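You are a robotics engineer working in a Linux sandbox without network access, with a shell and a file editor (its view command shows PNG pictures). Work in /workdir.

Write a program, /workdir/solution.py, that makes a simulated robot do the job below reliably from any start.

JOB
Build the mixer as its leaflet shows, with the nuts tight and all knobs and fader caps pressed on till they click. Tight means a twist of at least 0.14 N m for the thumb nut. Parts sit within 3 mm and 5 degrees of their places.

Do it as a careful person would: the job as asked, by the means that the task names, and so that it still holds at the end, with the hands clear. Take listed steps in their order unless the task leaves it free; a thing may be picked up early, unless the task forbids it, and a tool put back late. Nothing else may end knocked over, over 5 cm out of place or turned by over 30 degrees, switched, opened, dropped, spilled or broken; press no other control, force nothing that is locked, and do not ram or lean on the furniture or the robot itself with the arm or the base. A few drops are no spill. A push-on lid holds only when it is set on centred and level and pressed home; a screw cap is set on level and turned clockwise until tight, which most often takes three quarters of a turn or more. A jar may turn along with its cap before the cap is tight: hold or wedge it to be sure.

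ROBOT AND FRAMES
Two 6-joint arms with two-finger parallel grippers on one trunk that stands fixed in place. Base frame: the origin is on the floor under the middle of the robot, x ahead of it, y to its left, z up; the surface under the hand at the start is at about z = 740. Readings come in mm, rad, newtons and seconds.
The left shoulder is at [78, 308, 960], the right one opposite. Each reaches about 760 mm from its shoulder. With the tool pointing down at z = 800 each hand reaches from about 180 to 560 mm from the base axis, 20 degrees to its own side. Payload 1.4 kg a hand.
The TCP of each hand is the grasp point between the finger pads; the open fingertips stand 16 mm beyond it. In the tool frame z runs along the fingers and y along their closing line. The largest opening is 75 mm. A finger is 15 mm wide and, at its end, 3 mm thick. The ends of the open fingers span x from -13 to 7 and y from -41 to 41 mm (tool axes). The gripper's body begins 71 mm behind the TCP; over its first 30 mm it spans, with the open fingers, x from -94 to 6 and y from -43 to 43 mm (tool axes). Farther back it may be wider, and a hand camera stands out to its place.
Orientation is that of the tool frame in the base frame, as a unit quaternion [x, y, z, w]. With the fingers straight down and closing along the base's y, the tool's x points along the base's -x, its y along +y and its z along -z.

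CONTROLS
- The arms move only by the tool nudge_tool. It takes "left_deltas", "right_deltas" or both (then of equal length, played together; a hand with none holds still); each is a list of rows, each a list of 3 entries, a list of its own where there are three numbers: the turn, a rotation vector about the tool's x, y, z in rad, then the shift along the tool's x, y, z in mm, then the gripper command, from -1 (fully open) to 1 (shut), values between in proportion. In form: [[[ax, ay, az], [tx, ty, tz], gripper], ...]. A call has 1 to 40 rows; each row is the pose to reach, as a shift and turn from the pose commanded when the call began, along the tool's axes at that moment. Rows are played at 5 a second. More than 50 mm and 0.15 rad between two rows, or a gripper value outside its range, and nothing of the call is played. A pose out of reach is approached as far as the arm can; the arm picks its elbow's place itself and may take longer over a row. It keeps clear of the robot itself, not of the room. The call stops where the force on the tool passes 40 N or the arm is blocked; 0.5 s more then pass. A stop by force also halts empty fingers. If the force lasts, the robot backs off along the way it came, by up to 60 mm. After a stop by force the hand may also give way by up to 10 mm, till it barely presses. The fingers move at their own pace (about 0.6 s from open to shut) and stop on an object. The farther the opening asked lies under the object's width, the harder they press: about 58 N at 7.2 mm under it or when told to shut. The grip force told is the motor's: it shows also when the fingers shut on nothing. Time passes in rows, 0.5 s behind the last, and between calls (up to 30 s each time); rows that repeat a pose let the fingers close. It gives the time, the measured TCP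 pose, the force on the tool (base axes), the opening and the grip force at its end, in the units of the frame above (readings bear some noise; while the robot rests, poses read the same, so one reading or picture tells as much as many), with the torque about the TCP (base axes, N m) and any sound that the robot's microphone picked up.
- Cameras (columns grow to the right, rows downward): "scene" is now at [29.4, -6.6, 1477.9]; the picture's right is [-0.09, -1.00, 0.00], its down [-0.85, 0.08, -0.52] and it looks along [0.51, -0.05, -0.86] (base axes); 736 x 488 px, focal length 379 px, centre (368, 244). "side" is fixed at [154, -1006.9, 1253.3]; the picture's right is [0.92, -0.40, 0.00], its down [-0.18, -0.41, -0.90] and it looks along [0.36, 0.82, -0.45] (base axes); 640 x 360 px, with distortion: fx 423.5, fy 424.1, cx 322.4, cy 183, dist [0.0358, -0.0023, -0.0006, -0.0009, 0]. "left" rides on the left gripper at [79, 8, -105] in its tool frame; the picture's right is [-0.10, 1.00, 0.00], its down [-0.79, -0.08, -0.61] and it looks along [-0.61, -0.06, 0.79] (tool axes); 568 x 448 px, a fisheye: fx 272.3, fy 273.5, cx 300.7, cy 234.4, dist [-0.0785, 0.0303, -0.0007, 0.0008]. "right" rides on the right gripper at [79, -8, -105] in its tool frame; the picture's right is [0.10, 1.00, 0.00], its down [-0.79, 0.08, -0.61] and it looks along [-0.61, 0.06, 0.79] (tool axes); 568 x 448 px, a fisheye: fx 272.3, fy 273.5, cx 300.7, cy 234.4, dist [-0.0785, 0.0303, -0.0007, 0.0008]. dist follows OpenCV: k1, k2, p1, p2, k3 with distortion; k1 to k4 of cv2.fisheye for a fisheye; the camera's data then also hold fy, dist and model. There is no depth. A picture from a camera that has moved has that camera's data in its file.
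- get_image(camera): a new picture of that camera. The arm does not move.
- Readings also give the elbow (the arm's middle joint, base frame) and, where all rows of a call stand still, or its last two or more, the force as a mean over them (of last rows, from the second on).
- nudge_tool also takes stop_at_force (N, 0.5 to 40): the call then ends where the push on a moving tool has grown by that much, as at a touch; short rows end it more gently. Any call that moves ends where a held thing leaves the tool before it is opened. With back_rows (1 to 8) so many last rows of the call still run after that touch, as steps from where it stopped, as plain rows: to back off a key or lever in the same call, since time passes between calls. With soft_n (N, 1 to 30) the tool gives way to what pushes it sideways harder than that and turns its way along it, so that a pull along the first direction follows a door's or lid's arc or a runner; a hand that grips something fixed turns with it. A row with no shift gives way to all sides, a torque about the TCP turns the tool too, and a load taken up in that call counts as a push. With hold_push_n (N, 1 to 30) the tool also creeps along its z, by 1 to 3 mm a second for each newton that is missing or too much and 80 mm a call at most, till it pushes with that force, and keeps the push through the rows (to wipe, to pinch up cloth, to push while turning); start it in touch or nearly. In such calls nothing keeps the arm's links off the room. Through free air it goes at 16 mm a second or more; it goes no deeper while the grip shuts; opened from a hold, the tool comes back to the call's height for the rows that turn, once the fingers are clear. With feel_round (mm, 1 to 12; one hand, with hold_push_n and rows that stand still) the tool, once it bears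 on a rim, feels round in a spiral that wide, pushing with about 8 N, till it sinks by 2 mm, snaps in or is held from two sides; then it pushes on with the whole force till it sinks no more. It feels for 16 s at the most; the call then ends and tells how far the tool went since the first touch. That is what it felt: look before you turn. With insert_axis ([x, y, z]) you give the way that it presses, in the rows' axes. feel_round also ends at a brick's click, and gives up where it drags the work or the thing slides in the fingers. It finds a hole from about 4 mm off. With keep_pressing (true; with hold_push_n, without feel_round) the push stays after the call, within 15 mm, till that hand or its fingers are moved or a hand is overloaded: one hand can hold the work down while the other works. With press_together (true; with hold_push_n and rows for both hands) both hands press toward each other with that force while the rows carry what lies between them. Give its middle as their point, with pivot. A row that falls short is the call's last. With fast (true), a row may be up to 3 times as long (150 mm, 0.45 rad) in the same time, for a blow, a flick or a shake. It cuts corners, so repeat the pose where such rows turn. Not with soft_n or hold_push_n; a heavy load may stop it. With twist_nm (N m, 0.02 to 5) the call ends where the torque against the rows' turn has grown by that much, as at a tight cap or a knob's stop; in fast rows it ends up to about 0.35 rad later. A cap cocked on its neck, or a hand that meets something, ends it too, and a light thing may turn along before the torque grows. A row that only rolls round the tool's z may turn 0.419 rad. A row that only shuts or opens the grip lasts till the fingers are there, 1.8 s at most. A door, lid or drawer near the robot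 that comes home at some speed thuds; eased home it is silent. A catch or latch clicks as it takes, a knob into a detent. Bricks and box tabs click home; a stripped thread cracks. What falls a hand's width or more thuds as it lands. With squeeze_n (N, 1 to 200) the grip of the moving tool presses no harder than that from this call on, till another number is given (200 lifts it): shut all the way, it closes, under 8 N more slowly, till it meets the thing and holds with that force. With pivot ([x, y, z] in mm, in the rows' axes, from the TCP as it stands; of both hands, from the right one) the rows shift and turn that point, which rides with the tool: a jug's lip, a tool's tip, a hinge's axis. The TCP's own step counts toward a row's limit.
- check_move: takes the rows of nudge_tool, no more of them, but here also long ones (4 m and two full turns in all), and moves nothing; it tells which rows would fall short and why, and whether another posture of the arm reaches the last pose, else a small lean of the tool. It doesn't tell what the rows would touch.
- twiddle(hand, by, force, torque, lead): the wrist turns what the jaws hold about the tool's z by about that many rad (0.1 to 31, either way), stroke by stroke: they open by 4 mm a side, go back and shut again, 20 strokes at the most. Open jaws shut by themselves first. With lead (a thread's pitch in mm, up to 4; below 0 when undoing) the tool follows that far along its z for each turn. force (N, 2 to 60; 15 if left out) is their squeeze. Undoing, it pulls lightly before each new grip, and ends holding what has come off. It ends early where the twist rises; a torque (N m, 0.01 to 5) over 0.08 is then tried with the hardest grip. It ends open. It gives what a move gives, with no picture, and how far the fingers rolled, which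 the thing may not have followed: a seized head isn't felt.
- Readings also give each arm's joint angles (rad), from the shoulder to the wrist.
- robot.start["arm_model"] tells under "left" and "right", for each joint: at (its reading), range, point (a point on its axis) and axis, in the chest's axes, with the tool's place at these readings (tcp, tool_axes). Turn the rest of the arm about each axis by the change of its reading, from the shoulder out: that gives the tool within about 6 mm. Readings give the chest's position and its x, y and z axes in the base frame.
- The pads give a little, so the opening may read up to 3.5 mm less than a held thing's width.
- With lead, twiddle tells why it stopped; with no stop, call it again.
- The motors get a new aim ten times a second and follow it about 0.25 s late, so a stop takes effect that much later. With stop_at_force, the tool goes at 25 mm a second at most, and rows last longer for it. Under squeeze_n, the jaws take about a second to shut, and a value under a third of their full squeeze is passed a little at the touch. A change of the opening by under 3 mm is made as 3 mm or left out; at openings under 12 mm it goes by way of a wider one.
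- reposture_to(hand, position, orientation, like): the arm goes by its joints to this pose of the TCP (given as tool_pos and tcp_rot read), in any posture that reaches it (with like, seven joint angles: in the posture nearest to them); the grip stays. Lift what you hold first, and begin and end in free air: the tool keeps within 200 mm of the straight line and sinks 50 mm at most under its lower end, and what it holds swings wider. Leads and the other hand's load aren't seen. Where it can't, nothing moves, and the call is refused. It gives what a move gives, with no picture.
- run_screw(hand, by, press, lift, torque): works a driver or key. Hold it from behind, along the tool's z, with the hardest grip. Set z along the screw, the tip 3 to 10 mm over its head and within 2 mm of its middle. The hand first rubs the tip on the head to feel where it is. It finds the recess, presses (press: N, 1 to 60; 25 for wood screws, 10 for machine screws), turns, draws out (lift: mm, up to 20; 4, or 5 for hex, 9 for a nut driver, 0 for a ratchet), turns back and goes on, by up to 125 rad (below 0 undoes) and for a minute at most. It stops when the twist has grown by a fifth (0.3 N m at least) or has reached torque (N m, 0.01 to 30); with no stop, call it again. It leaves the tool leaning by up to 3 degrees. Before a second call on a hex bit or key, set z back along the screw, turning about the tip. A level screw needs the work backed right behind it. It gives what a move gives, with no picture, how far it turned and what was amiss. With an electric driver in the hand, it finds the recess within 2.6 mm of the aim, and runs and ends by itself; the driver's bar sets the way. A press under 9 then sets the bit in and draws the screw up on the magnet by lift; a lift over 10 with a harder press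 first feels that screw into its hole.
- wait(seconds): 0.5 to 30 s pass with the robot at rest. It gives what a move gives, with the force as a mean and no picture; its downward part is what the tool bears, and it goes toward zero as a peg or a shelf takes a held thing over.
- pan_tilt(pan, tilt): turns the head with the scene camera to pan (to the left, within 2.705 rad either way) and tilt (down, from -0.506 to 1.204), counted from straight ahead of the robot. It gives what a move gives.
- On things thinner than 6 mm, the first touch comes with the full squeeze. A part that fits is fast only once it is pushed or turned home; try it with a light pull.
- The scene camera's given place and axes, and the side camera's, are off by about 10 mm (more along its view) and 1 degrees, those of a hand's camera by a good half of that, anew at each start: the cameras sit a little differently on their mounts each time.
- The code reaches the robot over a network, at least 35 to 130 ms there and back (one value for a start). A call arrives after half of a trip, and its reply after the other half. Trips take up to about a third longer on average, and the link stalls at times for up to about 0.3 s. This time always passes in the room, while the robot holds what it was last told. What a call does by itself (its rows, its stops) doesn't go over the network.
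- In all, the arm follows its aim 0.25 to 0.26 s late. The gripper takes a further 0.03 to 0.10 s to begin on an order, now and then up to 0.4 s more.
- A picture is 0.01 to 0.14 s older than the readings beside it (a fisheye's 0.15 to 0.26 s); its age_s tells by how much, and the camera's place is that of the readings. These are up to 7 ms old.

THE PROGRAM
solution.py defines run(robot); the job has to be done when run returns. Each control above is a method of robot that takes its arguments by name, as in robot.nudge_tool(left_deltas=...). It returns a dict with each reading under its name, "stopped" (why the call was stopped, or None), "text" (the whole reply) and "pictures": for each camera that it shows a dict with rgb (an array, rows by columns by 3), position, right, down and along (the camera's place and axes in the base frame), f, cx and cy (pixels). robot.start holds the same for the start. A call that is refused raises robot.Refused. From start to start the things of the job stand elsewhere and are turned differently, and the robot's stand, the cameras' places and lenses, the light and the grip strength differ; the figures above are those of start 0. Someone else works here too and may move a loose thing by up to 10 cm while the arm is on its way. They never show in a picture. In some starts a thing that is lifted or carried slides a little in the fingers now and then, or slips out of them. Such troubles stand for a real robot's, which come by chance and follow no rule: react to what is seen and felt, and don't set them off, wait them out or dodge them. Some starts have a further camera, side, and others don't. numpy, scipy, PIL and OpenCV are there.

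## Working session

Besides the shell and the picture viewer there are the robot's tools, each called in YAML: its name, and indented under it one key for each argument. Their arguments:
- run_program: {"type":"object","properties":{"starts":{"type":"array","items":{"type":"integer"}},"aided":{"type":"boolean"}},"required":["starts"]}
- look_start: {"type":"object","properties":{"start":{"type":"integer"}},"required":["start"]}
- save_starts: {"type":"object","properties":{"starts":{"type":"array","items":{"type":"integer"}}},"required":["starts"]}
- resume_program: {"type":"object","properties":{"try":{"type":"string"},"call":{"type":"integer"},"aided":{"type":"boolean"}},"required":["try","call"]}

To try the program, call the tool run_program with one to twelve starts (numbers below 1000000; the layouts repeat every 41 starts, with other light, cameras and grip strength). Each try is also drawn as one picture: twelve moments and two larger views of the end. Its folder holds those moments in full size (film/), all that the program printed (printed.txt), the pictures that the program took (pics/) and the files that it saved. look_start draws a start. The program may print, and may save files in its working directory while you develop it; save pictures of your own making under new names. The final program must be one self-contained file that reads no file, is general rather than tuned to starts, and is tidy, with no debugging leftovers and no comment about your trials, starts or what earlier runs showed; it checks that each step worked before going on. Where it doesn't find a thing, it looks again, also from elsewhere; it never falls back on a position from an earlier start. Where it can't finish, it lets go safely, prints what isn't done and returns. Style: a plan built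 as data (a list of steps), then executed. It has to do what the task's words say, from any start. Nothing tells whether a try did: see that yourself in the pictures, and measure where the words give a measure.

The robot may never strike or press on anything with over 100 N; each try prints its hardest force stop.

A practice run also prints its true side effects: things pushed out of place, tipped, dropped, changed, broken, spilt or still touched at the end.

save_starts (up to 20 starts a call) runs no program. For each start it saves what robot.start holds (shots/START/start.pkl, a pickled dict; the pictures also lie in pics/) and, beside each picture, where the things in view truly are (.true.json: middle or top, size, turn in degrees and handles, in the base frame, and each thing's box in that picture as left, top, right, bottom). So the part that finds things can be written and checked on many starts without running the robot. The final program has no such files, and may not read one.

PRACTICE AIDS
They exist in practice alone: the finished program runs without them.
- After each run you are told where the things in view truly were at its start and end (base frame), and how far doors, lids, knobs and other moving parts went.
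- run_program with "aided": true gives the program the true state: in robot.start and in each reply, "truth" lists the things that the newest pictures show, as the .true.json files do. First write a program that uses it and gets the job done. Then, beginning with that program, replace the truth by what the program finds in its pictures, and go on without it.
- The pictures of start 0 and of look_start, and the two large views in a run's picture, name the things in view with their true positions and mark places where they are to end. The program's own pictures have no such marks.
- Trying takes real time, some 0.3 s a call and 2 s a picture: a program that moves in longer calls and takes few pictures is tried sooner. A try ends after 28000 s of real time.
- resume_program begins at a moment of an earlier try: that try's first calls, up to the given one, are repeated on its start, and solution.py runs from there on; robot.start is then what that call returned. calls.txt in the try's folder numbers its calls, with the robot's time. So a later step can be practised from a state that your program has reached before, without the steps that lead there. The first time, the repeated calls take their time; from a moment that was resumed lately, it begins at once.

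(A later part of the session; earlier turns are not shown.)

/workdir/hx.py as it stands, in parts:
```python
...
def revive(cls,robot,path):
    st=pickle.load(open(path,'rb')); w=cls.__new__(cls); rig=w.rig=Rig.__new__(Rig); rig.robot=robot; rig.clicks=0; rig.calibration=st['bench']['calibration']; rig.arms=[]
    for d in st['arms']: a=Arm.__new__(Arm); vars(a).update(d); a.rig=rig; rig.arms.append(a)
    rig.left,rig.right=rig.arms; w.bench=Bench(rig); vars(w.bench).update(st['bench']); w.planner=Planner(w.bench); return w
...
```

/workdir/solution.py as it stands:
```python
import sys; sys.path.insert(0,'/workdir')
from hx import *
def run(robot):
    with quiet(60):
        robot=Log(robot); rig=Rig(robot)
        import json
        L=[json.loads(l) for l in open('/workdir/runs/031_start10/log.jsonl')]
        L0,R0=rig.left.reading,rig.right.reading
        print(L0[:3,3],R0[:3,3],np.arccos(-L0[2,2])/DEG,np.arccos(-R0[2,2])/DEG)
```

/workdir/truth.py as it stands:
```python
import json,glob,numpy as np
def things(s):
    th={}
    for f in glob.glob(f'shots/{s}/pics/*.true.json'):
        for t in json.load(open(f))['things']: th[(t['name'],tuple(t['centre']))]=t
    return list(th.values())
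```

```bash
cd /workdir; cat src/i_parts.py src/j_plan.py src/e_views.py
```

```text
# ---------------------------------------------------------------- nuts, knobs and caps

HANDOVER = shift(0, -68, PLATE_TOP)  # a free spot on the faceplate that both hands reach
# Where a part is tried on its pin, ahead and aside of where the camera puts the pin, likeliest first.
SEARCH = [(0, 0)] + sorted(((1.2 * (i + j % 2 / 2), 1.0 * j) for i in range(-3, 4) for j in range(-2, 3)),
                           key=lambda offset: np.hypot(offset[0], 1.4 * offset[1]))[:19]
TIGHTENING = (0.22, 0.3)  # N m, at the nut's first stop and at the one that confirms it


class Assembly(Handling):
    """Puts the small parts on the closed mixer."""

    def fetch(self, seat):
        """Takes a part in a grip that suits its seat, by way of the hand-over spot if need be; gives the arm."""
        self.place_case()
        for _ in range(3):
            part, transfer = self.planner.fitting(seat)
            if np.isfinite(transfer.cost):
                self.pick(part, transfer)
                return transfer.arm
            spot = self.bench.place("case") @ HANDOVER
            options = [(part, self.planner.transfer(part, spot)) for part in self.bench.parts if part.kind == seat.kind]
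            part, transfer = min(options, key=lambda option: option[1].cost)
            if not np.isfinite(transfer.cost):
                break
            self.pick(part, transfer)
            self.set_down(transfer.arm, spot)
        raise Trouble(f"the {seat.kind} part is out of reach")

    def touch(self, arm, goal, case):
        """Lowers a hand through a goal until its part bears lightly on something, and takes a look.

        Gives the view, the case's pose in it, and the part's pose in the case's frame.
        """
        arm.drop_to(shift(z=4) @ goal)
        for depth in (7, 13):
            arm.move(shift(z=-depth) @ goal, step=2.1, rest=2)
            if gap_between(goal, arm.pose)[5] > 2.5 - depth:
                break
        view = View(arm)
        seen = view.camera @ locate(view.picture, self.bench.model("case") + GROUND, inv(view.camera) @ case,
                                    (0.005, 0.005, 0.01, 2, 2, 1.5), [view.fingers, *view.held], 8, 0, 0, 1).pose
        return view, seen, inv(seen) @ view.tool @ arm.load.pose

    def thread(self, arm, seat):
        """Slips the part in a hand over its pin; gives the case's pose.

        A first touch beside the hole tells how high the part sits in the fingers, which the camera alone cannot.
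        """
        case, pin = self.hover(arm, "case", seat.top, 12, 2.0), seat.top[:3, 3]
        across, make_up = (seat.top @ inv(arm.load.pose))[:3, 1] * [1, 1, 0], np.zeros(3)
        for _ in range(4):
            view, seen, part = self.touch(arm, case @ shift(*4.5 * across + make_up) @ seat.top @ inv(arm.load.pose), case)
            astray = (part[:3, 3] - pin) @ across - 4.5
            make_up -= 0.65 * astray * across
            if abs(astray) < 1.8:
                break
        if abs(astray) > 1.8 or abs(part[2, 3] - pin[2]) > 7:
            raise Trouble(f"the {seat.kind} part does not meet its pin")
        sight = part[:3, 3] + 8 * UP - (inv(seen) @ view.camera)[:3, 3]
        self.refit(view, "case", seen, inv(view.tool) @ seen @ shift(*sight * (pin[2] - part[2, 3]) / sight[2]) @ part)
        goal, levels = seat.top @ inv(arm.load.pose), [0.0]
        for ahead, aside in SEARCH:
            wanted = ahead * np.cross(across, UP) + aside * across
            off = self.touch(arm, case @ shift(*wanted + make_up) @ goal, case)[2][:3, 3] - pin
            if off[2] < np.median(levels) - (1.15 if seat.kind == "nut" else 4):
                if norm(off[:2]) < 3.5:
                    return case
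                break
            levels.append(off[2])
            make_up += 0.7 * np.clip(wanted - off, -2, 2) * [1, 1, 0]
        raise Trouble(f"the {seat.kind} part does not go over its pin")

    def height_on_pin(self, view, case, seat):
        """How far over its seat a picture shows a part, or None. case: the case's pose in the camera's frame."""
        home = case @ seat.home
        others = [view.fingers, (self.bench.model("case", without=seat) + GROUND, case)]
        fits = [Fit(view.picture, PART_MODELS[seat.kind], home, (0.005, 0.005, 0.02, 0.5, 0.5, 8), others, home @ shift(z=z),
                    (4, 3, 2, 2), 2.0) for z in (0, 3, 6)]
        fit = max(fits, key=lambda fit: fit.quality)
        return (inv(home) @ fit.pose)[2, 3] if fit.quality > 0.45 and view.is_coloured_like(seat.kind, fit.pose) else None

    def leave_on_pin(self, arm, seat):
        """Lets go of a part that is on its pin, and looks whether it has stayed there."""
        self.let_go(arm, arm.opening + 13, 85)
        self.bench.fitted.append(seat)
        if self.height_on_pin(*self.look_at_case(arm), seat) is None:
            if all(self.height_on_pin(*self.look_at_case(other, anew=True), seat) is None for other in self.rig.arms):
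                self.bench.fitted.remove(seat)
                raise Trouble(f"the {seat.kind} part has not stayed on its pin")

    def press(self, arm, goal, clicks):
        """Presses down beyond a goal, harder and harder, until the count of clicks has grown."""
        for depth in range(8, 52, 4):
            if self.rig.clicks > clicks or arm.force[2] > 33 or gap_between(goal, arm.pose)[5] < -7:
                break
            if arm.move(shift(z=-depth) @ goal, step=2.1, rest=2)["stopped"]:
                break
        return self.rig.clicks > clicks

    def fit_knob(self, seat):
        """Puts a knob or a fader cap on its pin and presses it on until it clicks."""
        if seat not in self.bench.fitted:
            arm = self.fetch(seat)
            clicks = self.rig.clicks
            case = self.thread(arm, seat)
            seat.fast = self.press(arm, case @ seat.home @ inv(arm.load.pose), clicks)
            self.leave_on_pin(arm, seat)
        if not seat.fast:
            top = seat.home @ shift(z=max(solid.corners[:, 2].max() for solid in PART_MODELS[seat.kind]))
            arm, hold = self.planner.poke(top)
            self.park(self.rig.other(arm))
            goal = self.hover(arm, "case", top @ hold, 16, 1.0, 0) @ top @ hold
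            seat.fast = self.press(arm, goal, self.rig.clicks)
            self.let_go(arm, 0)
        if not seat.fast:
            raise Trouble(f"the {seat.kind} part does not click")

    def fit_nut(self, seat):
        """Starts a thumb nut on its stud, runs it down and tightens it."""
        if seat not in self.bench.fitted:
            arm = self.fetch(seat)
            home = self.thread(arm, seat) @ seat.home
            poses = home @ shift(z=-2) @ turned(np.arange(0, -2.5, -0.13)) @ inv(home) @ arm.pose
            relief = self.bench.obstacles()
            relief[norm(GRID - home[:2, 3], axis=-1) < 16] = PLATE_TOP
            free = (ease(poses, arm.side) > 0) & (clearance(poses, arm.opening + 13, relief) > 0)
            arm.move(*shift(z=-4) @ poses[:max(np.logical_and.accumulate(free).sum(), 1)], twist_nm=0.3)
            self.leave_on_pin(arm, seat)
        self.screw_down(seat)

    def screw_down(self, seat):
        """Turns a nut stroke by stroke until the twist has risen twice running, and looks whether it is down."""
        arm, hold, angle = self.planner.stroke(seat)
        holds = seat.home @ shift(z=1.5) @ turned(np.linspace(0, -angle, int(angle / 0.135) + 2)) @ hold
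        self.park(self.rig.other(arm))
        case = self.hover(arm, "case", holds[0], 22, 1.5, 32)
        arm.lower(case @ holds[0])
        stops = 0
        for _ in range(int(20 * np.pi / angle)):
            aims = [arm.aim_for(T) for T in case @ holds]
            reached = int(np.argmin([norm(gap_between(arm.aim, aim)[:3]) for aim in aims]))
            back = [arm.aim] * 2 + aims[reached::-1] + aims[:1]
            self.rig.play({arm: back + aims[:1] * 2}, [32] * len(back) + [0] * 2, squeeze_n=200)
            if not 14 < arm.opening < 22:
                raise Trouble("the fingers missed the nut")
            reply = self.rig.play({arm: aims + aims[-1:]}, twist_nm=TIGHTENING[stops])
            stops = stops + 1 if "torque grew" in (reply["stopped"] or "") else 0
            if stops == len(TIGHTENING):
                break
        self.let_go(arm, 32, 85)
        height = self.height_on_pin(*self.look_at_case(arm), seat)
        seat.fast = stops == len(TIGHTENING) and height is not None and height < 2.5
        if not seat.fast:
            raise Trouble("the nut is not tight")

    def inspect(self):
        """Looks the finished mixer over with both hands and takes them out of the way."""
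        unseen = list(self.bench.fitted)
        for arm in self.rig.arms:
            view, case = self.look_at_case(arm, anew=True)
            heights = {seat: self.height_on_pin(view, case, seat) for seat in unseen}
            unseen = [seat for seat, height in heights.items() if height is None or height > 3.5]
            self.park(arm)
        if unseen:
            raise Trouble("not seen in place: " + ", ".join(seat.kind for seat in unseen))

    def free_hands(self):
        """Puts down whatever the hands hold and parks them."""
        for arm in self.rig.arms:
            if arm.load:
                self.put_back(arm)
            elif arm.pose[2, 3] < TABLE + CRUISE - 15:
                self.let_go(arm, max(arm.width, min(arm.opening + 13, FULL_OPENING)))
        for arm in self.rig.arms:
            self.park(arm)

    def put_back(self, arm):
        bench, load = self.bench, arm.load
        arm.relax()
        if load.kind == "card":
            self.slide_in(arm, "rack", shift(RACK_SLOTS[load.origin], 0, RACK_FLOOR))
            bench.racked.add(load.origin)
        elif load.kind == "plate":
            now, place = levelled(arm.pose @ load.pose), bench.place("plate")
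            height = OVER_CASE if now[2, 3] > TABLE + 8 else 0.0
            now[2, 3] = TABLE
            paths = [glide(now, place, turn) for turn in turns_between(now, place)]
            self.carry_plate(arm, max(paths, key=lambda path: min(ease(path @ inv(load.pose), arm.side).min(), 0)), height)
            self.leave_plate(arm, place)
        else:
            arm.rise(95)
            self.set_down(arm, self.planner.spot_for(arm))


# ---------------------------------------------------------------- the plan

ROLLS = (0.0, 0.8, -0.8, 0.4, -0.4)  # the wrists' favourite roll in each attempt at a step, so that no two are alike
CHANNELS = COLUMNS[:3]


def make_plan():
    """The leaflet's steps: what each is called, the method that does it and that method's arguments."""
    return [
        ("case in front of the robot", Assembly.place_case),
        *[(f"card of channel {k + 1}", Assembly.fit_card, k) for k in range(3)],
        ("main card", Assembly.fit_card, 3),
        ("faceplate", Assembly.fit_plate),
        *[(f"thumb nut {k + 1}", Assembly.fit_nut, Seat("nut", x, y)) for k, (x, y) in enumerate(STUDS)],
        *[(f"red gain knob {k + 1}", Assembly.fit_knob, Seat("red", x, GAIN_ROW)) for k, x in enumerate(CHANNELS)],
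        *[(f"blue tone knob {k + 1}", Assembly.fit_knob, Seat("blue", x, TONE_ROW)) for k, x in enumerate(CHANNELS)],
        ("black main knob", Assembly.fit_knob, Seat("black", COLUMNS[3], MAIN_ROW)),
        ("yellow knob", Assembly.fit_knob, Seat("yellow", COLUMNS[3], GAIN_ROW)),
        *[(f"fader cap {k + 1}", Assembly.fit_knob, Seat("cap", x, FADER_ROW)) for k, x in enumerate(CHANNELS)],
        ("last look", Assembly.inspect),
    ]


def carry_out(work, title, action, *arguments):
    """Does one step; after a setback it frees the hands, looks round again and has another go."""
    for attempt, work.rig.favourite_roll in enumerate(ROLLS):
        try:
            if attempt or work.bench.table is None:
                work.free_hands()
                work.bench.survey()
            action(work, *arguments)
            return True
        except (Trouble, ValueError, work.rig.robot.Refused) as trouble:
            print(f"{title}: {trouble}")
    return False


def run(robot):
    work, plan = Assembly(robot), make_plan()
    for done, step in enumerate(plan):
        if not carry_out(work, *step):
            try:
                work.free_hands()
            except (Trouble, ValueError, robot.Refused) as trouble:
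                print(f"while letting go: {trouble}")
            print("Not done:", ", ".join(title for title, *_ in plan[done:]))
            return
    print("The mixer is built.")
# ---------------------------------------------------------------- what a hand camera sees on the table

CELL, GRID_CORNER = 2.5, np.array([100.0, -800.0])
GRID = GRID_CORNER + CELL * np.moveaxis(np.indices((350, 620)), 0, -1)
# Colours as they differ from the table's: the range of hue (degrees) and of strength, in log ratios.
TINTS = {"blue": (105, 165, 0.2, 9), "red": (-28, 10, 0.45, 9), "yellow": (-96, -54, 0.38, 9), "wood": (-62, -38, 0.4, 9),
         "green": (-165, -115, 0.35, 9), "pale": (-85, -25, 0.1, 0.4), "table": (-181, 181, -1, 0.075)}


def disc(radius):
    return cv2.getStructuringElement(cv2.MORPH_ELLIPSE, (2 * int(radius / CELL) + 1,) * 2)


def cells(points):
    index = np.round((points[..., :2] - GRID_CORNER) / CELL).astype(int)
    return tuple(np.moveaxis(np.clip(index, 0, np.array(GRID.shape[:2]) - 1), -1, 0))


class Part:
    """A nut, knob or cap that stands loose on the table."""

    def __init__(self, kind, T, weight=1.0):
        self.kind, self.pose, self.weight = kind, T, weight

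    @property
    def place(self):
        return self.pose[:2, 3]


class View:
    """A hand camera's picture, placed in the room by the newest calibration."""

    def __init__(self, arm):
        self.arm, self.picture = arm, arm.picture()
        self.reading, self.fingers, self.held = arm.reading, arm.fingers(), arm.carried()
        logs = np.log(cv2.GaussianBlur(self.picture.rgb.astype(np.float32), (0, 0), 0.8) + 10)
        self.light, tint = np.exp(logs.max(-1)), logs[..., ::2] - logs[..., 1:2]
        if arm.table_tint is None:
            tints = self.on_grid(np.dstack([tint, self.light]), 0, GRID[100:240:2, 120:520:2]).reshape(-1, 3)
            counts, *edges = np.histogram2d(*tints[tints[:, 2] > 55, :2].T, 30, [[-0.3, 0.06], [-0.12, 0.24]])
            peak = np.unravel_index(cv2.GaussianBlur(counts, (0, 0), 1).argmax(), counts.shape)
            arm.table_tint = np.array([edge[k:k + 2].mean() for edge, k in zip(edges, peak)])
        self.tint = tint - arm.table_tint
        hue, strength = np.arctan2(self.tint[..., 1], self.tint[..., 0]) / DEG, norm(self.tint, axis=-1)
        self.masks = {name: (a < hue) & (hue < b) & (c < strength) & (strength < d) for name, (a, b, c, d) in TINTS.items()}
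        self.masks["table"] &= self.light > 42
        self.masks["pale"] &= self.light > 100

    @property
    def tool(self):
        return self.arm.rig.calibration.true_pose(self.reading, self.arm.side)

    @property
    def camera(self):
        return self.tool @ inv(self.arm.tool_in_camera)

    def pixels_of(self, points):
        return self.picture.project(apply(inv(self.camera), points))

    def on_grid(self, image, height, grid=GRID):
        """An image of the picture's size, laid onto the level plane at a height over the table."""
        pixels = self.pixels_of(np.dstack([grid, np.full(grid.shape[:2], TABLE + height)]))
        pixels = np.where(self.picture.shows(pixels)[..., None], pixels, -9).astype(np.float32)
        return cv2.remap(image.astype(np.float32), pixels[..., 0], pixels[..., 1], cv2.INTER_LINEAR)

    def covered(self, scene=()):
        """The pixels that show the fingers, something of the scene, or nothing of use."""
        pixels = np.moveaxis(np.indices(self.light.shape)[::-1, 1::3, 1::3], 0, -1)
        bodies = [self.fingers, *self.held] + [(solids, inv(self.camera) @ T) for solids, T in scene]
        hit = cast(bodies, self.picture.rays(pixels.reshape(-1, 2)))[1].reshape(pixels.shape[:2]) >= 0
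        hit = (hit | ~self.picture.shows(pixels)).astype(np.uint8)
        return cv2.dilate(cv2.resize(hit, self.light.shape[::-1], interpolation=cv2.INTER_NEAREST), np.ones((3, 3))) > 0

    def best_rectangle(self, tint, half, height):
        """The score and pose of the rectangle on the table that a colour fills best."""
        inside, table = (self.on_grid(self.masks[name], height, GRID[::2, ::2]) for name in (tint, "table"))
        offsets = (np.moveaxis(np.indices((75, 75)), 0, -1) - 37) * 2 * CELL
        trials = []
        for yaw in np.arange(0, 180, 7.5) * DEG:
            beyond = (abs(offsets @ about_z(yaw)[:2, :2]) - half).max(-1)
            core, ring = (beyond < 0) * 1.0, ((beyond > 0) & (beyond < 25)) * 1.0
            scores = sum(cv2.filter2D(image, -1, kernel, borderType=cv2.BORDER_CONSTANT)
                         for image, kernel in ((inside, core - 2 * ring), (table, 0.3 * ring - core))) / core.sum()
            trials.append((scores.max(), on_table(*GRID[::2, ::2].reshape(-1, 2)[scores.argmax()], yaw)))
        return max(trials, key=lambda trial: trial[0])

    def likeness(self, solids, T):
        """How well the picture's reds and greens agree with those of a model at T in the camera's frame."""
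        pixels = np.moveaxis(np.indices(self.light.shape)[::-1, ::2, ::2], 0, -1).reshape(-1, 2)
        pixels = pixels[self.picture.shows(pixels)]
        colour, index, _ = cast([(solids, T), self.fingers, *self.held], self.picture.rays(pixels))
        own = (index >= 0) & (index < len(solids)) & (colour[:, 0] > 0)
        if own.sum() < 50:
            return 0.0
        redness = np.log((colour[own, 0] + 10) / (colour[own, 1] + 10))
        return np.corrcoef(redness, self.tint[pixels[own, 1], pixels[own, 0], 0])[0, 1]

    def fit_part(self, kind, T):
        """Fits a part that stands on the table near T."""
        spread = (1e-3, 1e-3, 0.5 if kind == "cap" else 1e-3, 20, 20, 0.5)
        return Fit(self.picture, PART_MODELS[kind] + GROUND, inv(self.camera) @ T, spread, [self.fingers],
                   reaches=(5, 3, 2, 2), spacing=2.0)

    def find_part(self, kind, T):
        """The pose of a part that stands within a finger's width or two of T, or None."""
        camera, cap = self.camera, kind == "cap"
        solids = PART_MODELS[kind] + (GROUND if T[2, 3] < TABLE + 30 else PLATE_GROUND)

        def grounded(seen):
            ray = seen[:3, 3] + 9 * UP - camera[:3, 3]
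            return pose(about_z(yaw_of(seen)), camera[:3, 3] + ray * (T[2, 3] + 9 - camera[2, 3]) / ray[2] - 9 * UP)

        starts = likely_poses(self.picture, solids, inv(camera) @ T, [self.fingers], 28, 20 * DEG * cap, 0, 4)
        fits = [Fit(self.picture, solids, inv(camera) @ grounded(near), (1e-3, 1e-3, 0.5 if cap else 1e-3, 20, 20, 6),
                    [self.fingers], reaches=(5, 3, 2, 2), spacing=2.0) for near in [T] + [camera @ start for start in starts]]
        fits = [fit for fit in fits if fit.quality > 0.55 and self.is_coloured_like(kind, fit.pose)]
        return grounded(camera @ max(fits, key=lambda fit: fit.merit).pose) if fits else None

    def is_coloured_like(self, kind, T):
        """Whether the picture has a part's colour where that part would be at T in the camera's frame."""
        points = [(x, y, z) for x in (-5, 0, 5) for y in (-5, 0, 5) for z in (4, 8, 12)]
        pixels = self.picture.project(apply(T, points))
        rows, columns = np.round(pixels[self.picture.shows(pixels)]).astype(int).T[::-1]
        counts = {name: self.masks[name][rows, columns].sum() for name in ("red", "blue", "yellow")}
        own = "yellow" if kind == "nut" else kind
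        return counts[own] > 8 if own in counts else max(counts.values()) < 6

    def has_even_top(self, place):
        """Whether a yellow part has the evenly lit top of a knob, and not the gleam and the hole of a nut."""
        patch = np.array([(x, y, 0) for x in range(-4, 5) for y in range(-4, 5) if x * x + y * y <= 20])
        colours = self.picture.colours(self.pixels_of(place + 18 * UP + patch[::2, None] + patch)) + 10
        light, blueness = colours.sum(-1), np.log(colours[..., 2] / colours[..., 1]).mean(1) - self.arm.table_tint[1]
        return (light.std(1) / light.mean(1) + np.maximum(blueness + 0.35, 0)).min() < 0.065

    def parts(self, scene, table):
        """The loose parts in the picture. scene: the large things; table: the cells of the table's top."""
        camera, free = self.camera, ~self.covered(scene)
        coloured = self.masks["red"] | self.masks["blue"] | self.masks["yellow"]
        plain = ~self.masks["table"] & ~cv2.dilate(coloured.astype(np.uint8), np.ones((5, 5))).astype(bool)
        found = []
        for tint, mask in [(name, self.masks[name]) for name in ("red", "blue", "yellow")] + [("plain", plain)]:
            mask = cv2.morphologyEx((mask & free).astype(np.uint8), cv2.MORPH_OPEN, np.ones((2, 2)))
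            for contour in cv2.findContours(mask, cv2.RETR_CCOMP, cv2.CHAIN_APPROX_SIMPLE)[0]:
                if cv2.contourArea(contour) < 700:
                    cv2.drawContours(mask, [cv2.convexHull(contour) if tint == "yellow" else contour], -1, 1, -1)
            depth = cv2.GaussianBlur(cv2.distanceTransform(mask, cv2.DIST_L2, 5), (0, 0), 1)
            peaks = np.argwhere((depth > 2) & (depth == cv2.dilate(depth, np.ones((9, 9)))))
            for row, column in sorted(peaks, key=lambda peak: -depth[tuple(peak)]):
                ray = camera[:3, :3] @ self.picture.rays((column, row))
                distance = (TABLE + 8 - camera[2, 3]) / min(ray[2], -0.01)
                spot, scale = camera[:3, 3] + distance * ray, distance / self.picture.focal[0]
                radius = (depth[row, column] + 0.8) * scale
                if distance > 620 or not 5 < radius < 20 or not table[cells(spot)]:
                    continue
                angles = np.arange(24) * np.pi / 12
                ring = (column, row) + np.c_[np.cos(angles), np.sin(angles)] * (radius + 10) / scale
                ring = np.round(ring[self.picture.shows(ring)]).astype(int).T[::-1]
                if self.masks["table"][tuple(ring)].sum() >= 9 and all(norm(p.place - spot[:2]) > 14 for p in found):
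                    found += self.name_part(tint, radius, spot, distance)
        return found

    def name_part(self, tint, radius, spot, distance):
        """The part, if any, that fits a round blob of a tint."""
        if tint == "yellow":
            trials = [("yellow" if self.has_even_top(spot - 8 * UP) else "nut", 0)]
        elif tint == "plain":
            trials = [("black", 0)] if radius > 11.7 else [("cap", yaw * DEG) for yaw in range(0, 180, 30)]
        else:
            trials = [(tint, 0)]
        fits = [(kind, self.fit_part(kind, on_table(*spot[:2], yaw))) for kind, yaw in trials]
        kind, fit = max(fits, key=lambda named: named[1].merit)
        T = levelled(self.camera @ fit.pose)
        sure = fit.quality > (0.3 if kind == "nut" else 0.5)
        return [Part(kind, T, (0.5 + fit.quality / 2) * (300 / distance) ** 3)] if sure else []
```

```bash
cd /workdir; cp mixer.py solution.py; sed -i 's/rig.clicks=0; rig.calibration/rig.clicks=0; rig.favourite_roll=0; rig.calibration/' hx.py; ls runs | tail -20; for s in 0 10 24; do echo == $s; grep -v '^    see' runs/031_start$s/out.txt | cut -c1-260 | head -60; done
```

```text
021_start17
022_start17
023_start17
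024_start17
025_start17
026_start17
027_start17
028_start17
029_start17
030_start1
030_start10
030_start12
030_start13
030_start16
030_start2
030_start4
030_start7
031_start0
031_start10
031_start24
== 0
STEP case in front of the robot #0 t0
[0-2] free_hands -> 
SURVEY #24 case(619.6,-71.5,740.0;86.1) rack(632.4,196.5,740.0;-90.3) plate(680.0,-480.2,740.0;-59.7) cap(440,-15) red(434,259) red(439,171) red(488,-199) yellow(481,-236) nut(452,-142) nut(389,233) cap(460,346) blue(488,-278) nut(400,-91) blue(503,303) nut(48
[24-31] pick cap(437,-15) T(r,3,w13,tilt0) -> 
[31-37] set_down R(op26.2) (385.0,-245.0,740.0;-90.0) -> 
[37-45] pick red(438,169) T(l,0,w17,tilt0) -> 
[45-51] set_down L(op30.1) (370.0,295.0,740.0;-90.0) -> 
[51-59] pick red(487,-199) T(r,5,w17,tilt0) -> 
[59-65] set_down R(op29.8) (385.0,-305.0,740.0;-90.0) -> 
[65-72] pick nut(450,-141) T(r,0,w19,tilt0) -> 
[72-78] set_down R(op31.0) (430.0,-275.0,740.0;-90.0) -> 
[78-84] pick nut(395,-90) T(r,0,w19,tilt0) -> 
[84-91] set_down R(op31.4) (385.0,-470.0,740.0;-90.0) -> 
[92-98] hover L(op22.1) case (114.2,82.4,69.6;-116.1) 14 1.50 -> (621.9,-72.1,740.2;86.1)
[99-104] hover R(op21.5) case (-113.3,-69.2,69.6;-71.1) 14 1.50 -> (621.9,-70.0,741.1;86.3)
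[91-115] drag_case path70>(440.0,30.0,740.0;-90.0) -> 
[116-121] hover L(op22.1) case (-112.0,76.1,69.5;-3.1) 14 1.50 -> (439.3,-28.9,740.4;3.1)
    #126  right hand out of reach, approached as far as the arm can: row 2 (row 2: the arm would meet the other arm; short by 6.0 mm and 0.0 rad)
    #127  right hand out of reach, approached as far as the arm can: row 1 (row 1: the arm would meet the other arm; short by 12.0 mm and 0.017 rad)
    #128  right hand out of reach, approached as far as the arm can: row 1 (row 1: the arm would meet the other arm; short by 17.0 mm and 0.017 rad)
    #130  right hand out of reach, approached as far as the arm can: row 1 (row 1: the arm would meet the other arm; short by 18.0 mm and 0.017 rad)
    #131  right hand out of reach, approached as far as the arm can: row 1 (row 1: the arm would meet the other arm; short by 25.0 mm and 0.017 rad)
    #132  right hand out of reach, approached as far as the arm can: row 1 (row 1: the arm would meet the other arm; short by 25.0 mm and 0.017 rad)
[123-133] hover RAISED Trouble('the case is not where it was')
[115-133] drag_case RAISED Trouble('the case is not where it was')
case in front of the robot: the case is not where it was
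    #136  left hand out of reach, approached as far as the arm can: row 1 (row 1: the arm would meet the other arm; short by 10.0 mm and 0.0 rad)
    #137  right hand out of reach, approached as far as the arm can: row 2 (row 2: the arm would meet the other arm; short by 7.0 mm and 0.0 rad)
    #139  right hand out of reach, approached as far as the arm can: row 1 (row 1: the arm would meet the other arm; short by 11.0 mm and 0.017 rad)
    #140  left hand out of reach, approached as far as the arm can: row 1 (row 1: the arm would meet the other arm; short by 32.0 mm and 0.0 rad)
[133-140] free_hands RAISED Trouble('the left arm was stopped on its way')
case in front of the robot: the left arm was stopped on its way
    #143  left hand out of reach, approached as far as the arm can: row 1 (row 1: the arm would meet the other arm; short by 11.0 mm and 0.0 rad)
    #144  right hand out of reach, approached as far as the arm can: row 1 (row 1: the arm would meet the other arm; short by 3.0 mm and 0.0 rad)
    #146  right hand out of reach, approached as far as the arm can: row 1 (row 1: the arm would meet the other arm; short by 13.0 mm and 0.017 rad)
    #147  left hand out of reach, approached as far as the arm can: row 1 (row 1: the arm would meet the other arm; short by 29.0 mm and 0.0 rad)
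[140-147] free_hands RAISED Trouble('the left arm was stopped on its way')
case in front of the robot: the left arm was stopped on its way
    #150  left hand out of reach, approached as far as the arm can: row 1 (row 1: the arm would meet the other arm; short by 12.0 mm and 0.0 rad)
    #151  right hand out of reach, approached as far as the arm can: row 1 (row 1: the arm would meet the other arm; short by 4.0 mm and 0.0 rad)
    #153  right hand out of reach, approached as far as the arm can: row 1 (row 1: the arm would meet the other arm; short by 10.0 mm and 0.017 rad)
    #154  left hand out of reach, approached as far as the arm can: row 1 (row 1: the arm would meet the other arm; short by 30.0 mm and 0.0 rad)
[147-154] free_hands RAISED Trouble('the left arm was stopped on its way')
case in front of the robot: the left arm was stopped on its way
    #157  left hand out of reach, approached as far as the arm can: row 1 (row 1: the arm would meet the other arm; short by 12.0 mm and 0.0 rad)
    #158  right hand out of reach, approached as far as the arm can: row 1 (row 1: the arm would meet the other arm; short by 4.0 mm and 0.0 rad)
    #160  right hand out of reach, approached as far as the arm can: row 1 (row 1: the arm would meet the other arm; short by 12.0 mm and 0.017 rad)
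    #161  left hand out of reach, approached as far as the arm can: row 1 (row 1: the arm would meet the other arm; short by 30.0 mm and 0.0 rad)
[154-161] free_hands RAISED Trouble('the left arm was stopped on its way')
case in front of the robot: the left arm was stopped on its way
    #164  left hand out of reach, approached as far as the arm can: row 1 (row 1: the arm would meet the other arm; short by 12.0 mm and 0.0 rad)
    #165  right hand out of reach, approached as far as the arm can: row 1 (row 1: the arm would meet the other arm; short by 4.0 mm and 0.0 rad)
    #167  right hand out of reach, approached as far as the arm can: row 1 (row 1: the arm would meet the other arm; short by 11.0 mm and 0.017 rad)
    #168  left hand out of reach, approached as far as the arm can: row 1 (row 1: the arm would meet the other arm; short by 30.0 mm and 0.0 rad)
[161-168] free_hands RAISED Trouble('the left arm was stopped on its way')
while letting go: the left arm was stopped on its way
Not done: case in front of the robot, card of channel 1
== 10
STEP case in front of the robot #0 t0
[0-2] free_hands -> 
SURVEY #24 case(618.4,-2.4,740.0;74.6) rack(645.2,312.1,740.0;-76.4) plate(667.1,-348.1,740.0;-118.0) yellow(400,-189) cap(411,-0) cap(421,75) nut(406,167) black(445,-165) red(502,-325) nut(463,181) cap(400,-68) red(378,290) nut(493,-216) nut(493,-274) red(511
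[24-32] pick cap(411,-0) T(l,0,w13,tilt0) -> 
[32-38] set_down L(op26.2) (370.0,220.0,740.0;-90.0) -> 
[38-46] pick cap(422,74) T(l,0,w13,tilt0) -> 
[46-52] set_down L(op26.2) (430.0,250.0,740.0;-90.0) -> 
[52-58] pick nut(406,165) T(l,0,w19,tilt0) -> 
[58-64] set_down L(op30.8) (370.0,355.0,740.0;-90.0) -> 
[64-70] pick nut(463,180) T(l,0,w19,tilt0) -> 
[70-77] set_down L(op31.5) (430.0,310.0,740.0;-90.0) -> 
[77-84] pick cap(398,-68) T(r,0,w13,tilt0) -> 
[84-90] set_down R(op26.2) (370.0,-245.0,740.0;-90.0) -> 
[91-95] hover L(op21.7) case (111.0,83.2,69.6;-89.6) 14 1.50 -> (620.8,-3.7,739.7;74.4)
[96-104] hover R(op22.0) case (-112.9,-69.1,69.6;-74.6) 14 1.50 -> (620.5,-0.7,741.5;74.8)
    #107 stopped in row 21 (left hand): the force on the tool passed its limit at 40 N (the readings are from after the stop); the commanded pose is now the me
[90-112] drag_case RAISED Trouble('the case stuck on its way')
case in front of the robot: the case stuck on its way
[112-114] free_hands -> 
SURVEY #136 case(455.3,29.0,740.0;62.0) rack(645.1,313.2,740.0;-76.2) plate(668.1,-347.3,740.0;-117.8) cap(367,221) cap(429,251) red(503,-326) yellow(400,-189) nut(494,-214) nut(496,-274) red(511,344) nut(432,308) red(375,292) cap(366,-245) black(444,-166) blu
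[137-142] hover L(op22.0) case (109.2,-68.3,68.8;-77.0) 14 1.50 -> (456.8,26.6,742.0;61.7)
[144-150] hover R(op22.0) case (-111.5,-75.1,69.5;-62.0) 14 1.50 -> (455.1,27.9,739.1;61.7)
[136-160] drag_case path53>(470.0,0.0,740.0;-90.0) -> 
[160-169] pick yellow(402,-190) T(r,2,w17,tilt0) -> 
[169-176] set_down R(op30.0) (355.0,-305.0,740.0;-90.0) -> 
[176-184] pick nut(493,-216) T(r,0,w19,tilt0) -> 
[184-191] set_down R(op31.5) (430.0,-260.0,740.0;-90.0) -> 
[191-198] pick black(446,-167) T(r,0,w28,tilt0) -> 
[198-205] set_down R(op41.4) (355.0,-365.0,740.0;-90.0) -> 
[206-212] hover L(op22.0) case (111.2,78.1,69.8;-94.7) 14 1.50 -> (496.2,20.4,740.3;64.8)
[214-219] hover R(op22.4) case (-111.4,76.9,69.5;-64.7) 14 1.50 -> (495.4,19.5,740.1;64.7)
[205-228] drag_case path69>(460.0,0.0,740.0;-90.0) -> 
[229-233] hover L(op22.0) case (115.2,-74.8,70.2;-164.5) 14 1.50 -> (512.2,-62.1,740.3;134.1)
[234-240] hover R(op22.0) case (-107.3,82.6,69.2;-119.5) 14 1.50 -> (515.1,-62.8,739.6;134.6)
    #244 stopped in row 15 (right hand): the force on the tool passed its limit at 40 N (the readings are from after the stop); the commanded pose is now the m
[228-249] drag_case RAISED Trouble('the case stuck on its way')
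case in front of the robot: the case stuck on its way
[249-251] free_hands -> 
SURVEY #273 case(498.5,-53.9,740.0;163.2) rack(645.7,311.4,740.0;-76.3) plate(666.8,-349.6,740.0;-118.0) cap(368,-246) cap(430,249) red(502,-328) nut(428,-260) nut(498,-276) nut(430,309) cap(366,218) yellow(353,-305) red(512,344) blue(485,-389) red(377,290) bl
[274-279] hover L(op22.0) case (116.0,-75.8,70.2;-178.2) 14 1.50 -> (499.9,-52.9,740.1;162.9)
[281-287] hover RAISED Trouble('the case is not where it was')
[273-287] drag_case RAISED Trouble('the case is not where it was')
case in front of the robot: the case is not where it was
[287-295] free_hands -> 
SURVEY #317 case(498.8,-53.7,740.0;163.1) rack(645.9,310.8,740.0;-76.4) plate(666.8,-349.7,740.0;-118.0) cap(368,-245) nut(428,-259) cap(430,249) red(502,-327) red(378,289) nut(495,-276) nut(433,308) cap(367,219) red(512,342) blue(486,-390) yellow(353,-305) bl
[318-323] hover L(op22.0) case (116.0,-75.8,70.2;-178.1) 14 1.50 -> (500.2,-52.9,740.7;162.9)
[324-329] hover RAISED Trouble('the case is not where it was')
[317-329] drag_case RAISED Trouble('the case is not where it was')
case in front of the robot: the case is not where it was
[329-337] free_hands -> 
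SURVEY #359 case(498.7,-54.1,740.0;163.0) rack(646.2,310.2,740.0;-76.4) plate(666.5,-350.4,740.0;-118.1) cap(367,218) nut(428,-260) cap(368,-246) red(379,287) cap(430,248) red(501,-329) nut(497,-280) nut(435,308) red(512,343) blue(484,-392) blue(513,423) yello
[360-364] hover L(op22.0) case (116.0,-75.8,70.2;-178.0) 14 1.50 -> (500.2,-53.5,740.2;162.9)
[365-370] hover RAISED Trouble('the case is not where it was')
[359-370] drag_case RAISED Trouble('the case is not where it was')
case in front of the robot: the case is not where it was
[370-378] free_hands -> 
Not done: case in front of the robot, card of channel 1
== 24
STEP case in front of the robot #0 t0
[0-1] free_hands -> 
SURVEY #23 case(524.9,-104.0,740.0;90.5) rack(535.5,214.6,740.0;-106.0) plate(559.6,-453.0,740.0;108.6) red(370,-298) yellow(378,-44) cap(399,248) red(364,130) red(313,-30) nut(368,-116) cap(288,-119) nut(311,109) blue(357,-235) black(277,-234) blue(315,30) nu
[23-29] pick yellow(377,-42) T(r,0,w17,tilt0) -> 
[29-36] set_down R(op30.1) (250.0,-50.0,740.0;-90.0) -> 
[36-44] pick red(313,-28) T(r,0,w17,tilt0) -> 
[44-50] set_down R(op30.4) (250.0,10.0,740.0;-90.0) -> 
[50-56] pick RAISED Trouble('the nut part is not where it was')
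case in front of the robot: the nut part is not where it was
[56-60] free_hands -> 
SURVEY #82 case(524.3,-104.0,740.0;90.4) rack(535.1,214.5,740.0;-106.0) plate(558.8,-453.4,740.0;108.6) cap(399,247) red(362,131) yellow(250,-55) nut(365,-35) cap(288,-119) blue(356,-235) nut(310,109) red(370,-299) red(250,4) blue(315,29) nut(267,69) nut(309,-
[82-90] pick nut(365,-32) T(r,0,w19,tilt0) -> 
[90-96] set_down R(op30.7) (250.0,-170.0,740.0;-90.0) -> 
[96-102] pick cap(289,-118) T(r,4,w13,tilt0) -> 
[102-109] set_down R(op26.2) (250.0,-110.0,740.0;-90.0) -> 
[109-117] pick nut(312,109) T(l,0,w19,tilt0) -> 
[117-124] set_down L(op30.7) (250.0,130.0,740.0;-90.0) -> 
[124-132] pick blue(315,25) T(l,0,w17,tilt0) -> 
[132-138] set_down L(op30.4) (265.0,190.0,740.0;-90.0) -> 
[139-144] hover L(op22.4) case (112.8,-69.5,69.9;-105.4) 14 1.50 -> (524.5,-105.1,741.3;90.3)
[146-152] hover R(op22.1) case (-112.6,82.0,70.1;-75.4) 14 1.50 -> (525.9,-102.5,739.5;90.6)
    #155 stopped in row 34 (right hand): the arm was blocked; the commanded pose is now the measured one
[138-160] drag_case RAISED Trouble('the case stuck on its way')
case in front of the robot: the case stuck on its way
[160-162] free_hands -> 
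SURVEY #184 case(413.9,-74.9,740.0;150.4) rack(535.3,213.9,740.0;-106.1) plate(558.4,-454.5,740.0;108.5) red(362,131) cap(399,246) red(373,-299) blue(356,-236) red(251,4) blue(261,194) nut(268,72) yellow(244,-62) blue(314,245) nut(249,-173) cap(359,-504) black
    #185 stopped in row 28 (right hand): the arm was blocked (arm near the robot's body); the commanded pose is now the measured one right hand out of reach, approached as far as the arm can: row 27 (row 27: the arm would meet the robot's body; short by 7.0 mm
[184-185] pick RAISED Trouble('the right arm was stopped on its way')
case in front of the robot: the right arm was stopped on its way
[185-189] free_hands -> 
SURVEY #211 case(413.5,-74.9,740.0;150.4) rack(535.3,213.7,740.0;-106.1) plate(558.2,-454.3,740.0;108.5) cap(399,249) red(362,130) red(369,-298) red(250,4) nut(268,72) blue(356,-236) blue(262,193) blue(315,244) nut(246,136) nut(309,-362) black(277,-235) cap(25
    #216  right hand out of reach, approached as far as the arm can: row 4 (row 4: the arm would meet the robot's body; short by 29.0 mm and 0.0 rad)
    #217  right hand out of reach, approached as far as the arm can: row 1 (row 1: the arm would meet the robot's body; short by 26.0 mm and 0.0 rad)
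    #218  right hand out of reach, approached as far as the arm can: row 1 (row 1: the arm would meet the robot's body; short by 24.0 mm and 0.0 rad)
    #219  right hand out of reach, approached as far as the arm can: row 1 (row 1: the arm would meet the robot's body; short by 5.0 mm and 0.0 rad)
    #220  right hand out of reach, approached as far as the arm can: row 1 (row 1: the arm would meet the robot's body; short by 3.0 mm and 0.0 rad)
[211-220] pick RAISED Trouble('the right hand met something')
case in front of the robot: the right hand met something
    #221  right hand out of reach, approached as far as the arm can: row 1 (row 1: the arm would meet the robot's body; short by 4.0 mm and 0.0 rad)
[220-224] free_hands -> 
SURVEY #246 case(413.3,-74.9,740.0;150.4) rack(535.3,213.7,740.0;-106.1) plate(558.1,-454.3,740.0;108.6) cap(399,246) red(369,-298) red(363,130) blue(355,-237) red(251,5) nut(267,71) blue(262,193) cap(250,-113) nut(246,136) nut(309,-364) blue(314,244) black(27
    #247 stopped in row 30 (right hand): the arm was blocked (arm near the robot's body); the commanded pose is now the measured one right hand out of reach, approached as far as the arm can: row 29 (row 29: the arm would meet the robot's body; short by 20.0 m
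[246-247] pick RAISED Trouble('the right arm was stopped on its way')
case in front of the robot: the right arm was stopped on its way
[247-251] free_hands -> 
Not done: case in front of the robot, card of channel 1
```

```bash
cd /workdir; cat lg.py; cat dv.py; cat t17.py; cat sm.py; ls shots | head -50
```

```text
import sys,json,glob,numpy as np
from scipy.spatial.transform import Rotation as Ro
d=sorted(glob.glob(f'runs/{sys.argv[1]}*'))[0]; a,b=int(sys.argv[2]),int(sys.argv[3]); arms=sys.argv[4:] or ['left','right']
for l in open(d+'/log.jsonl'):
    e=json.loads(l)
    if a<=e['n']<=b and e['call']!='get_image':
        r=e['r']; print(e['n'],'t%.1f'%r['time'],{k[:7]:v for k,v in e['args'].items()},*['%s %s F%s T%s op%s'%(k[0],r[k+'_tool_pos'],r[k+'_wrist_force'],r[k+'_torque'],r[k+'_opening']) for k in arms],(r.get('stopped') or '')[:60],*r['extra'])
import json,glob,pickle,cv2,numpy as np
import mixer as M
from mixer import *
from mont import mont
from truth import things
np.set_printoptions(precision=2,suppress=True,linewidth=170)
def rdir(run): return sorted(glob.glob(f'/workdir/runs/{run}*'),key=len)[0]
def load(run,i):
    f=glob.glob(f'{rdir(run)}/pics/{int(i):03d}_*.png')[0]; d=json.load(open(f[:-3]+'json')); d['rgb']=cv2.imread(f)[...,::-1].copy(); c=Picture(d); c.name=f.split('_')[-1][:-4]; return c
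def save(im,f='v/a.png'): cv2.imwrite('/workdir/'+f,np.ascontiguousarray(im[...,::-1]))
def shot(s): return pickle.load(open(f'/workdir/shots/{s}/start.pkl','rb'))
def draw(pic,fits,k=2,gamma=.75,crop=None):
    im=cv2.resize((255*(pic.rgb/255.)**gamma).astype(np.uint8),None,fx=k,fy=k,interpolation=cv2.INTER_CUBIC); P=[]
    for f in fits:
        o=getattr(f,'outline',f)
        if not hasattr(o,'pixels'): continue
        good=getattr(f,'found',np.ones(len(o),bool)); P.append(o.pixels)
        for p,g in zip(o.pixels,good): cv2.circle(im,tuple(np.round((p+.5)*k-.5).astype(int)),1 if k>2.4 else 0,(0,255,255) if g else (255,0,255),-1)
    if crop is not None and P:
        uv=np.vstack(P); a=np.maximum((uv.min(0)-crop)*k,0).astype(int); b=((uv.max(0)+crop)*k).astype(int); im=im[a[1]:b[1],a[0]:b[0]]
    return np.ascontiguousarray(im[::-1,::-1] if pic.fisheye is not None else im)
class OffView(View):
    tool=property(lambda s:s._tool)
def offview(pic,tool,tic,opening,tint,held=()):
    v=OffView.__new__(OffView); v._tool=tool
    a=type('A',(),{})(); a.picture=lambda:pic; a.reading=tool; a.fingers=lambda:(finger_model(opening),tic); a.carried=lambda:list(held); a.table_tint=tint; a.tool_in_camera=tic; a.opening=opening
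    View.__init__(v,a); return v
def records(run):
    f=open(rdir(run)+'/views.pkl','rb'); out=[]
    while 1:
        try: out.append(pickle.load(f))
        except EOFError: break
    fs=[x for x in sorted(glob.glob(rdir(run)+'/pics/*_[lr]*.png'),key=lambda x:int(x.split('/')[-1].split('_')[0])) if int(x.split('/')[-1].split('_')[0])>0]
    pos=[np.array(json.load(open(x[:-3]+'json'))['position']) for x in fs]; k=0
    for r in out:
        while k<len(fs) and norm(pos[k]-r['position'])>.3: k+=1
        r['id']=int(fs[k].split('/')[-1].split('_')[0]) if k<len(fs) else None; k+=1
    return {r['n']:r for r in out}
def loadmodel(k): return PART_MODELS.get(k) or (plate_model() if k=='plate' else card_model(False))
def view(run,n,R=None):
    r=(R or records(run))[n]; v=offview(load(run,r['id']),r['tool'],r['tic'],r['opening'],r['tint'],[(loadmodel(r['load'][0]),r['tic']@r['load'][1])] if r['load'] else []); v.rec=r; return v
def allrecords(run):
    f=open(rdir(run)+'/views.pkl','rb'); out=[]
    while 1:
        try: out.append(pickle.load(f))
        except EOFError: break
    fs=[x for x in sorted(glob.glob(rdir(run)+'/pics/*_[lr]*.png'),key=lambda x:int(x.split('/')[-1].split('_')[0])) if int(x.split('/')[-1].split('_')[0])>0]
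    for r,x in zip(out,fs): r['id']=int(x.split('/')[-1].split('_')[0])
    assert len(out)==len(fs)
    return out
def rview(run,r):
    v=offview(load(run,r['id']),r['tool'],r['tic'],r['opening'],r['tint'],[(loadmodel(r['load'][0]),r['tic']@r['load'][1])] if r['load'] else []); v.rec=r; return v
from sv import *
import time
for s in (1,4,7,10,12,13,17,24):
    rig=Rig(Stub(shot(s))); v=pickle.load(open(f'v/bench{s}.pkl','rb')); rig.calibration=v['calibration']; b=Bench(rig); vars(b).update(v); P=Planner(b); t=time.time()
    f=lambda T:'(%.0f %.0f %.0f)'%(T[0,3],T[1,3],yaw_of(T)/DEG)
    print('==',s,'case',f(b.place('case')),'rack',f(b.place('rack')),'plate',f(b.place('plate')))
    def clear(path,half):
        for p in P.in_the_way(path,half,20):
            for spot in P.spots(p,lambda pl:outside(path,half,pl).min(0)>35)[:60]:
                tr=P.transfer(p,spot,8)
                if np.isfinite(tr.cost): print('   clear',p.kind,f(p.pose),'->',f(spot),tr.arm.name,round(tr.cost)); p.pose=spot; break
            else: print('   NO SPOT',p.kind,f(p.pose))
    try:
        for k in range(8):
            path=P.case_way()
            if path is None: break
            clear(path,CASE_HALF); g=P.case_grips(path); n=len(g[rig.left])
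            print('  drag',n,'of',len(path),f(path[n-1]),'goal',f(path[-1]),[ (x[0][:2,3].round(0),round(np.arccos(-x[0][2,2])/DEG)) for x in g.values()]); rig.calibration.put('case',path[n-1])
        a,h=P.card_grip(False,b.place('rack')@shift(66,0,6),b.place('case')@shift(69,0,8)); print('  card',a.name,round(np.arccos(-h[2,2])/DEG))
        b.racked=set(); b.carded=set(range(4))
        for k in range(5):
            h,path,z=P.plate_leg(rig.right); print('  plate',h[:3,3].round(0),round(np.arccos(-h[2,2])/DEG),f(path[-1]),len(path),z)
            if z==OVER_CASE: break
            clear(path[-1:] if z else path,PLATE_HALF); rig.calibration.put('plate',path[-1])
    except Trouble as e: print('  TROUBLE',e)
    print('  %.0fs'%(time.time()-t))
import sys,re,glob
# compact summary of a run's out.txt
for f in sorted(glob.glob(f'runs/{sys.argv[1]}/out.txt')):
    print('==',f); line=''
    for l in open(f):
        l=l.rstrip()
        if l.startswith('STEP'): print(line[:400]); line=l[5:]+':'; continue
        if l.startswith('    see') and 'REJ' not in l: continue
        if l.startswith('    held'): line+=' '+l[9:]; continue
        m=re.match(r'\[(\d+)-(\d+)\] (\w+) (.*)',l)
        if m:
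            n,rest=m[3],m[4]
            if 'RAISED' in rest: continue
            if n=='touch': line+=' %.1f'%float(rest.split('->')[1])
            elif n=='height_on_pin': line+=' H'+rest.split('->')[1].strip()
            elif n=='pick': line+=' pick '+rest.replace(' ->','').strip()
            elif n=='press': line+=' press%d%s'%(int(m[2])-int(m[1]),rest.split('->')[1].strip()[:1])
            elif n in('hover','thread','check_card','check_plate'): pass
            else: line+=' %s[%s]'%(n,m[2])
        elif 'torque grew' in l: line+=' tw'
        elif 'heard: snap' in l and 'stopped' not in l: line+=' snap'
        elif l.startswith('SURVEY'): line+=' SURVEY%s(%d parts)'%(l.split()[1],len(re.findall(r'(?:nut|red|blue|yellow|black|cap)\(',l)))
        else: print(line[:400]); print('  !!',l.strip()[:170]); line='   '
    print(line[:400])
0
1
10
11
12
13
14
15
16
17
18
19
2
20
21
22
23
24
3
4
5
6
7
8
9
```

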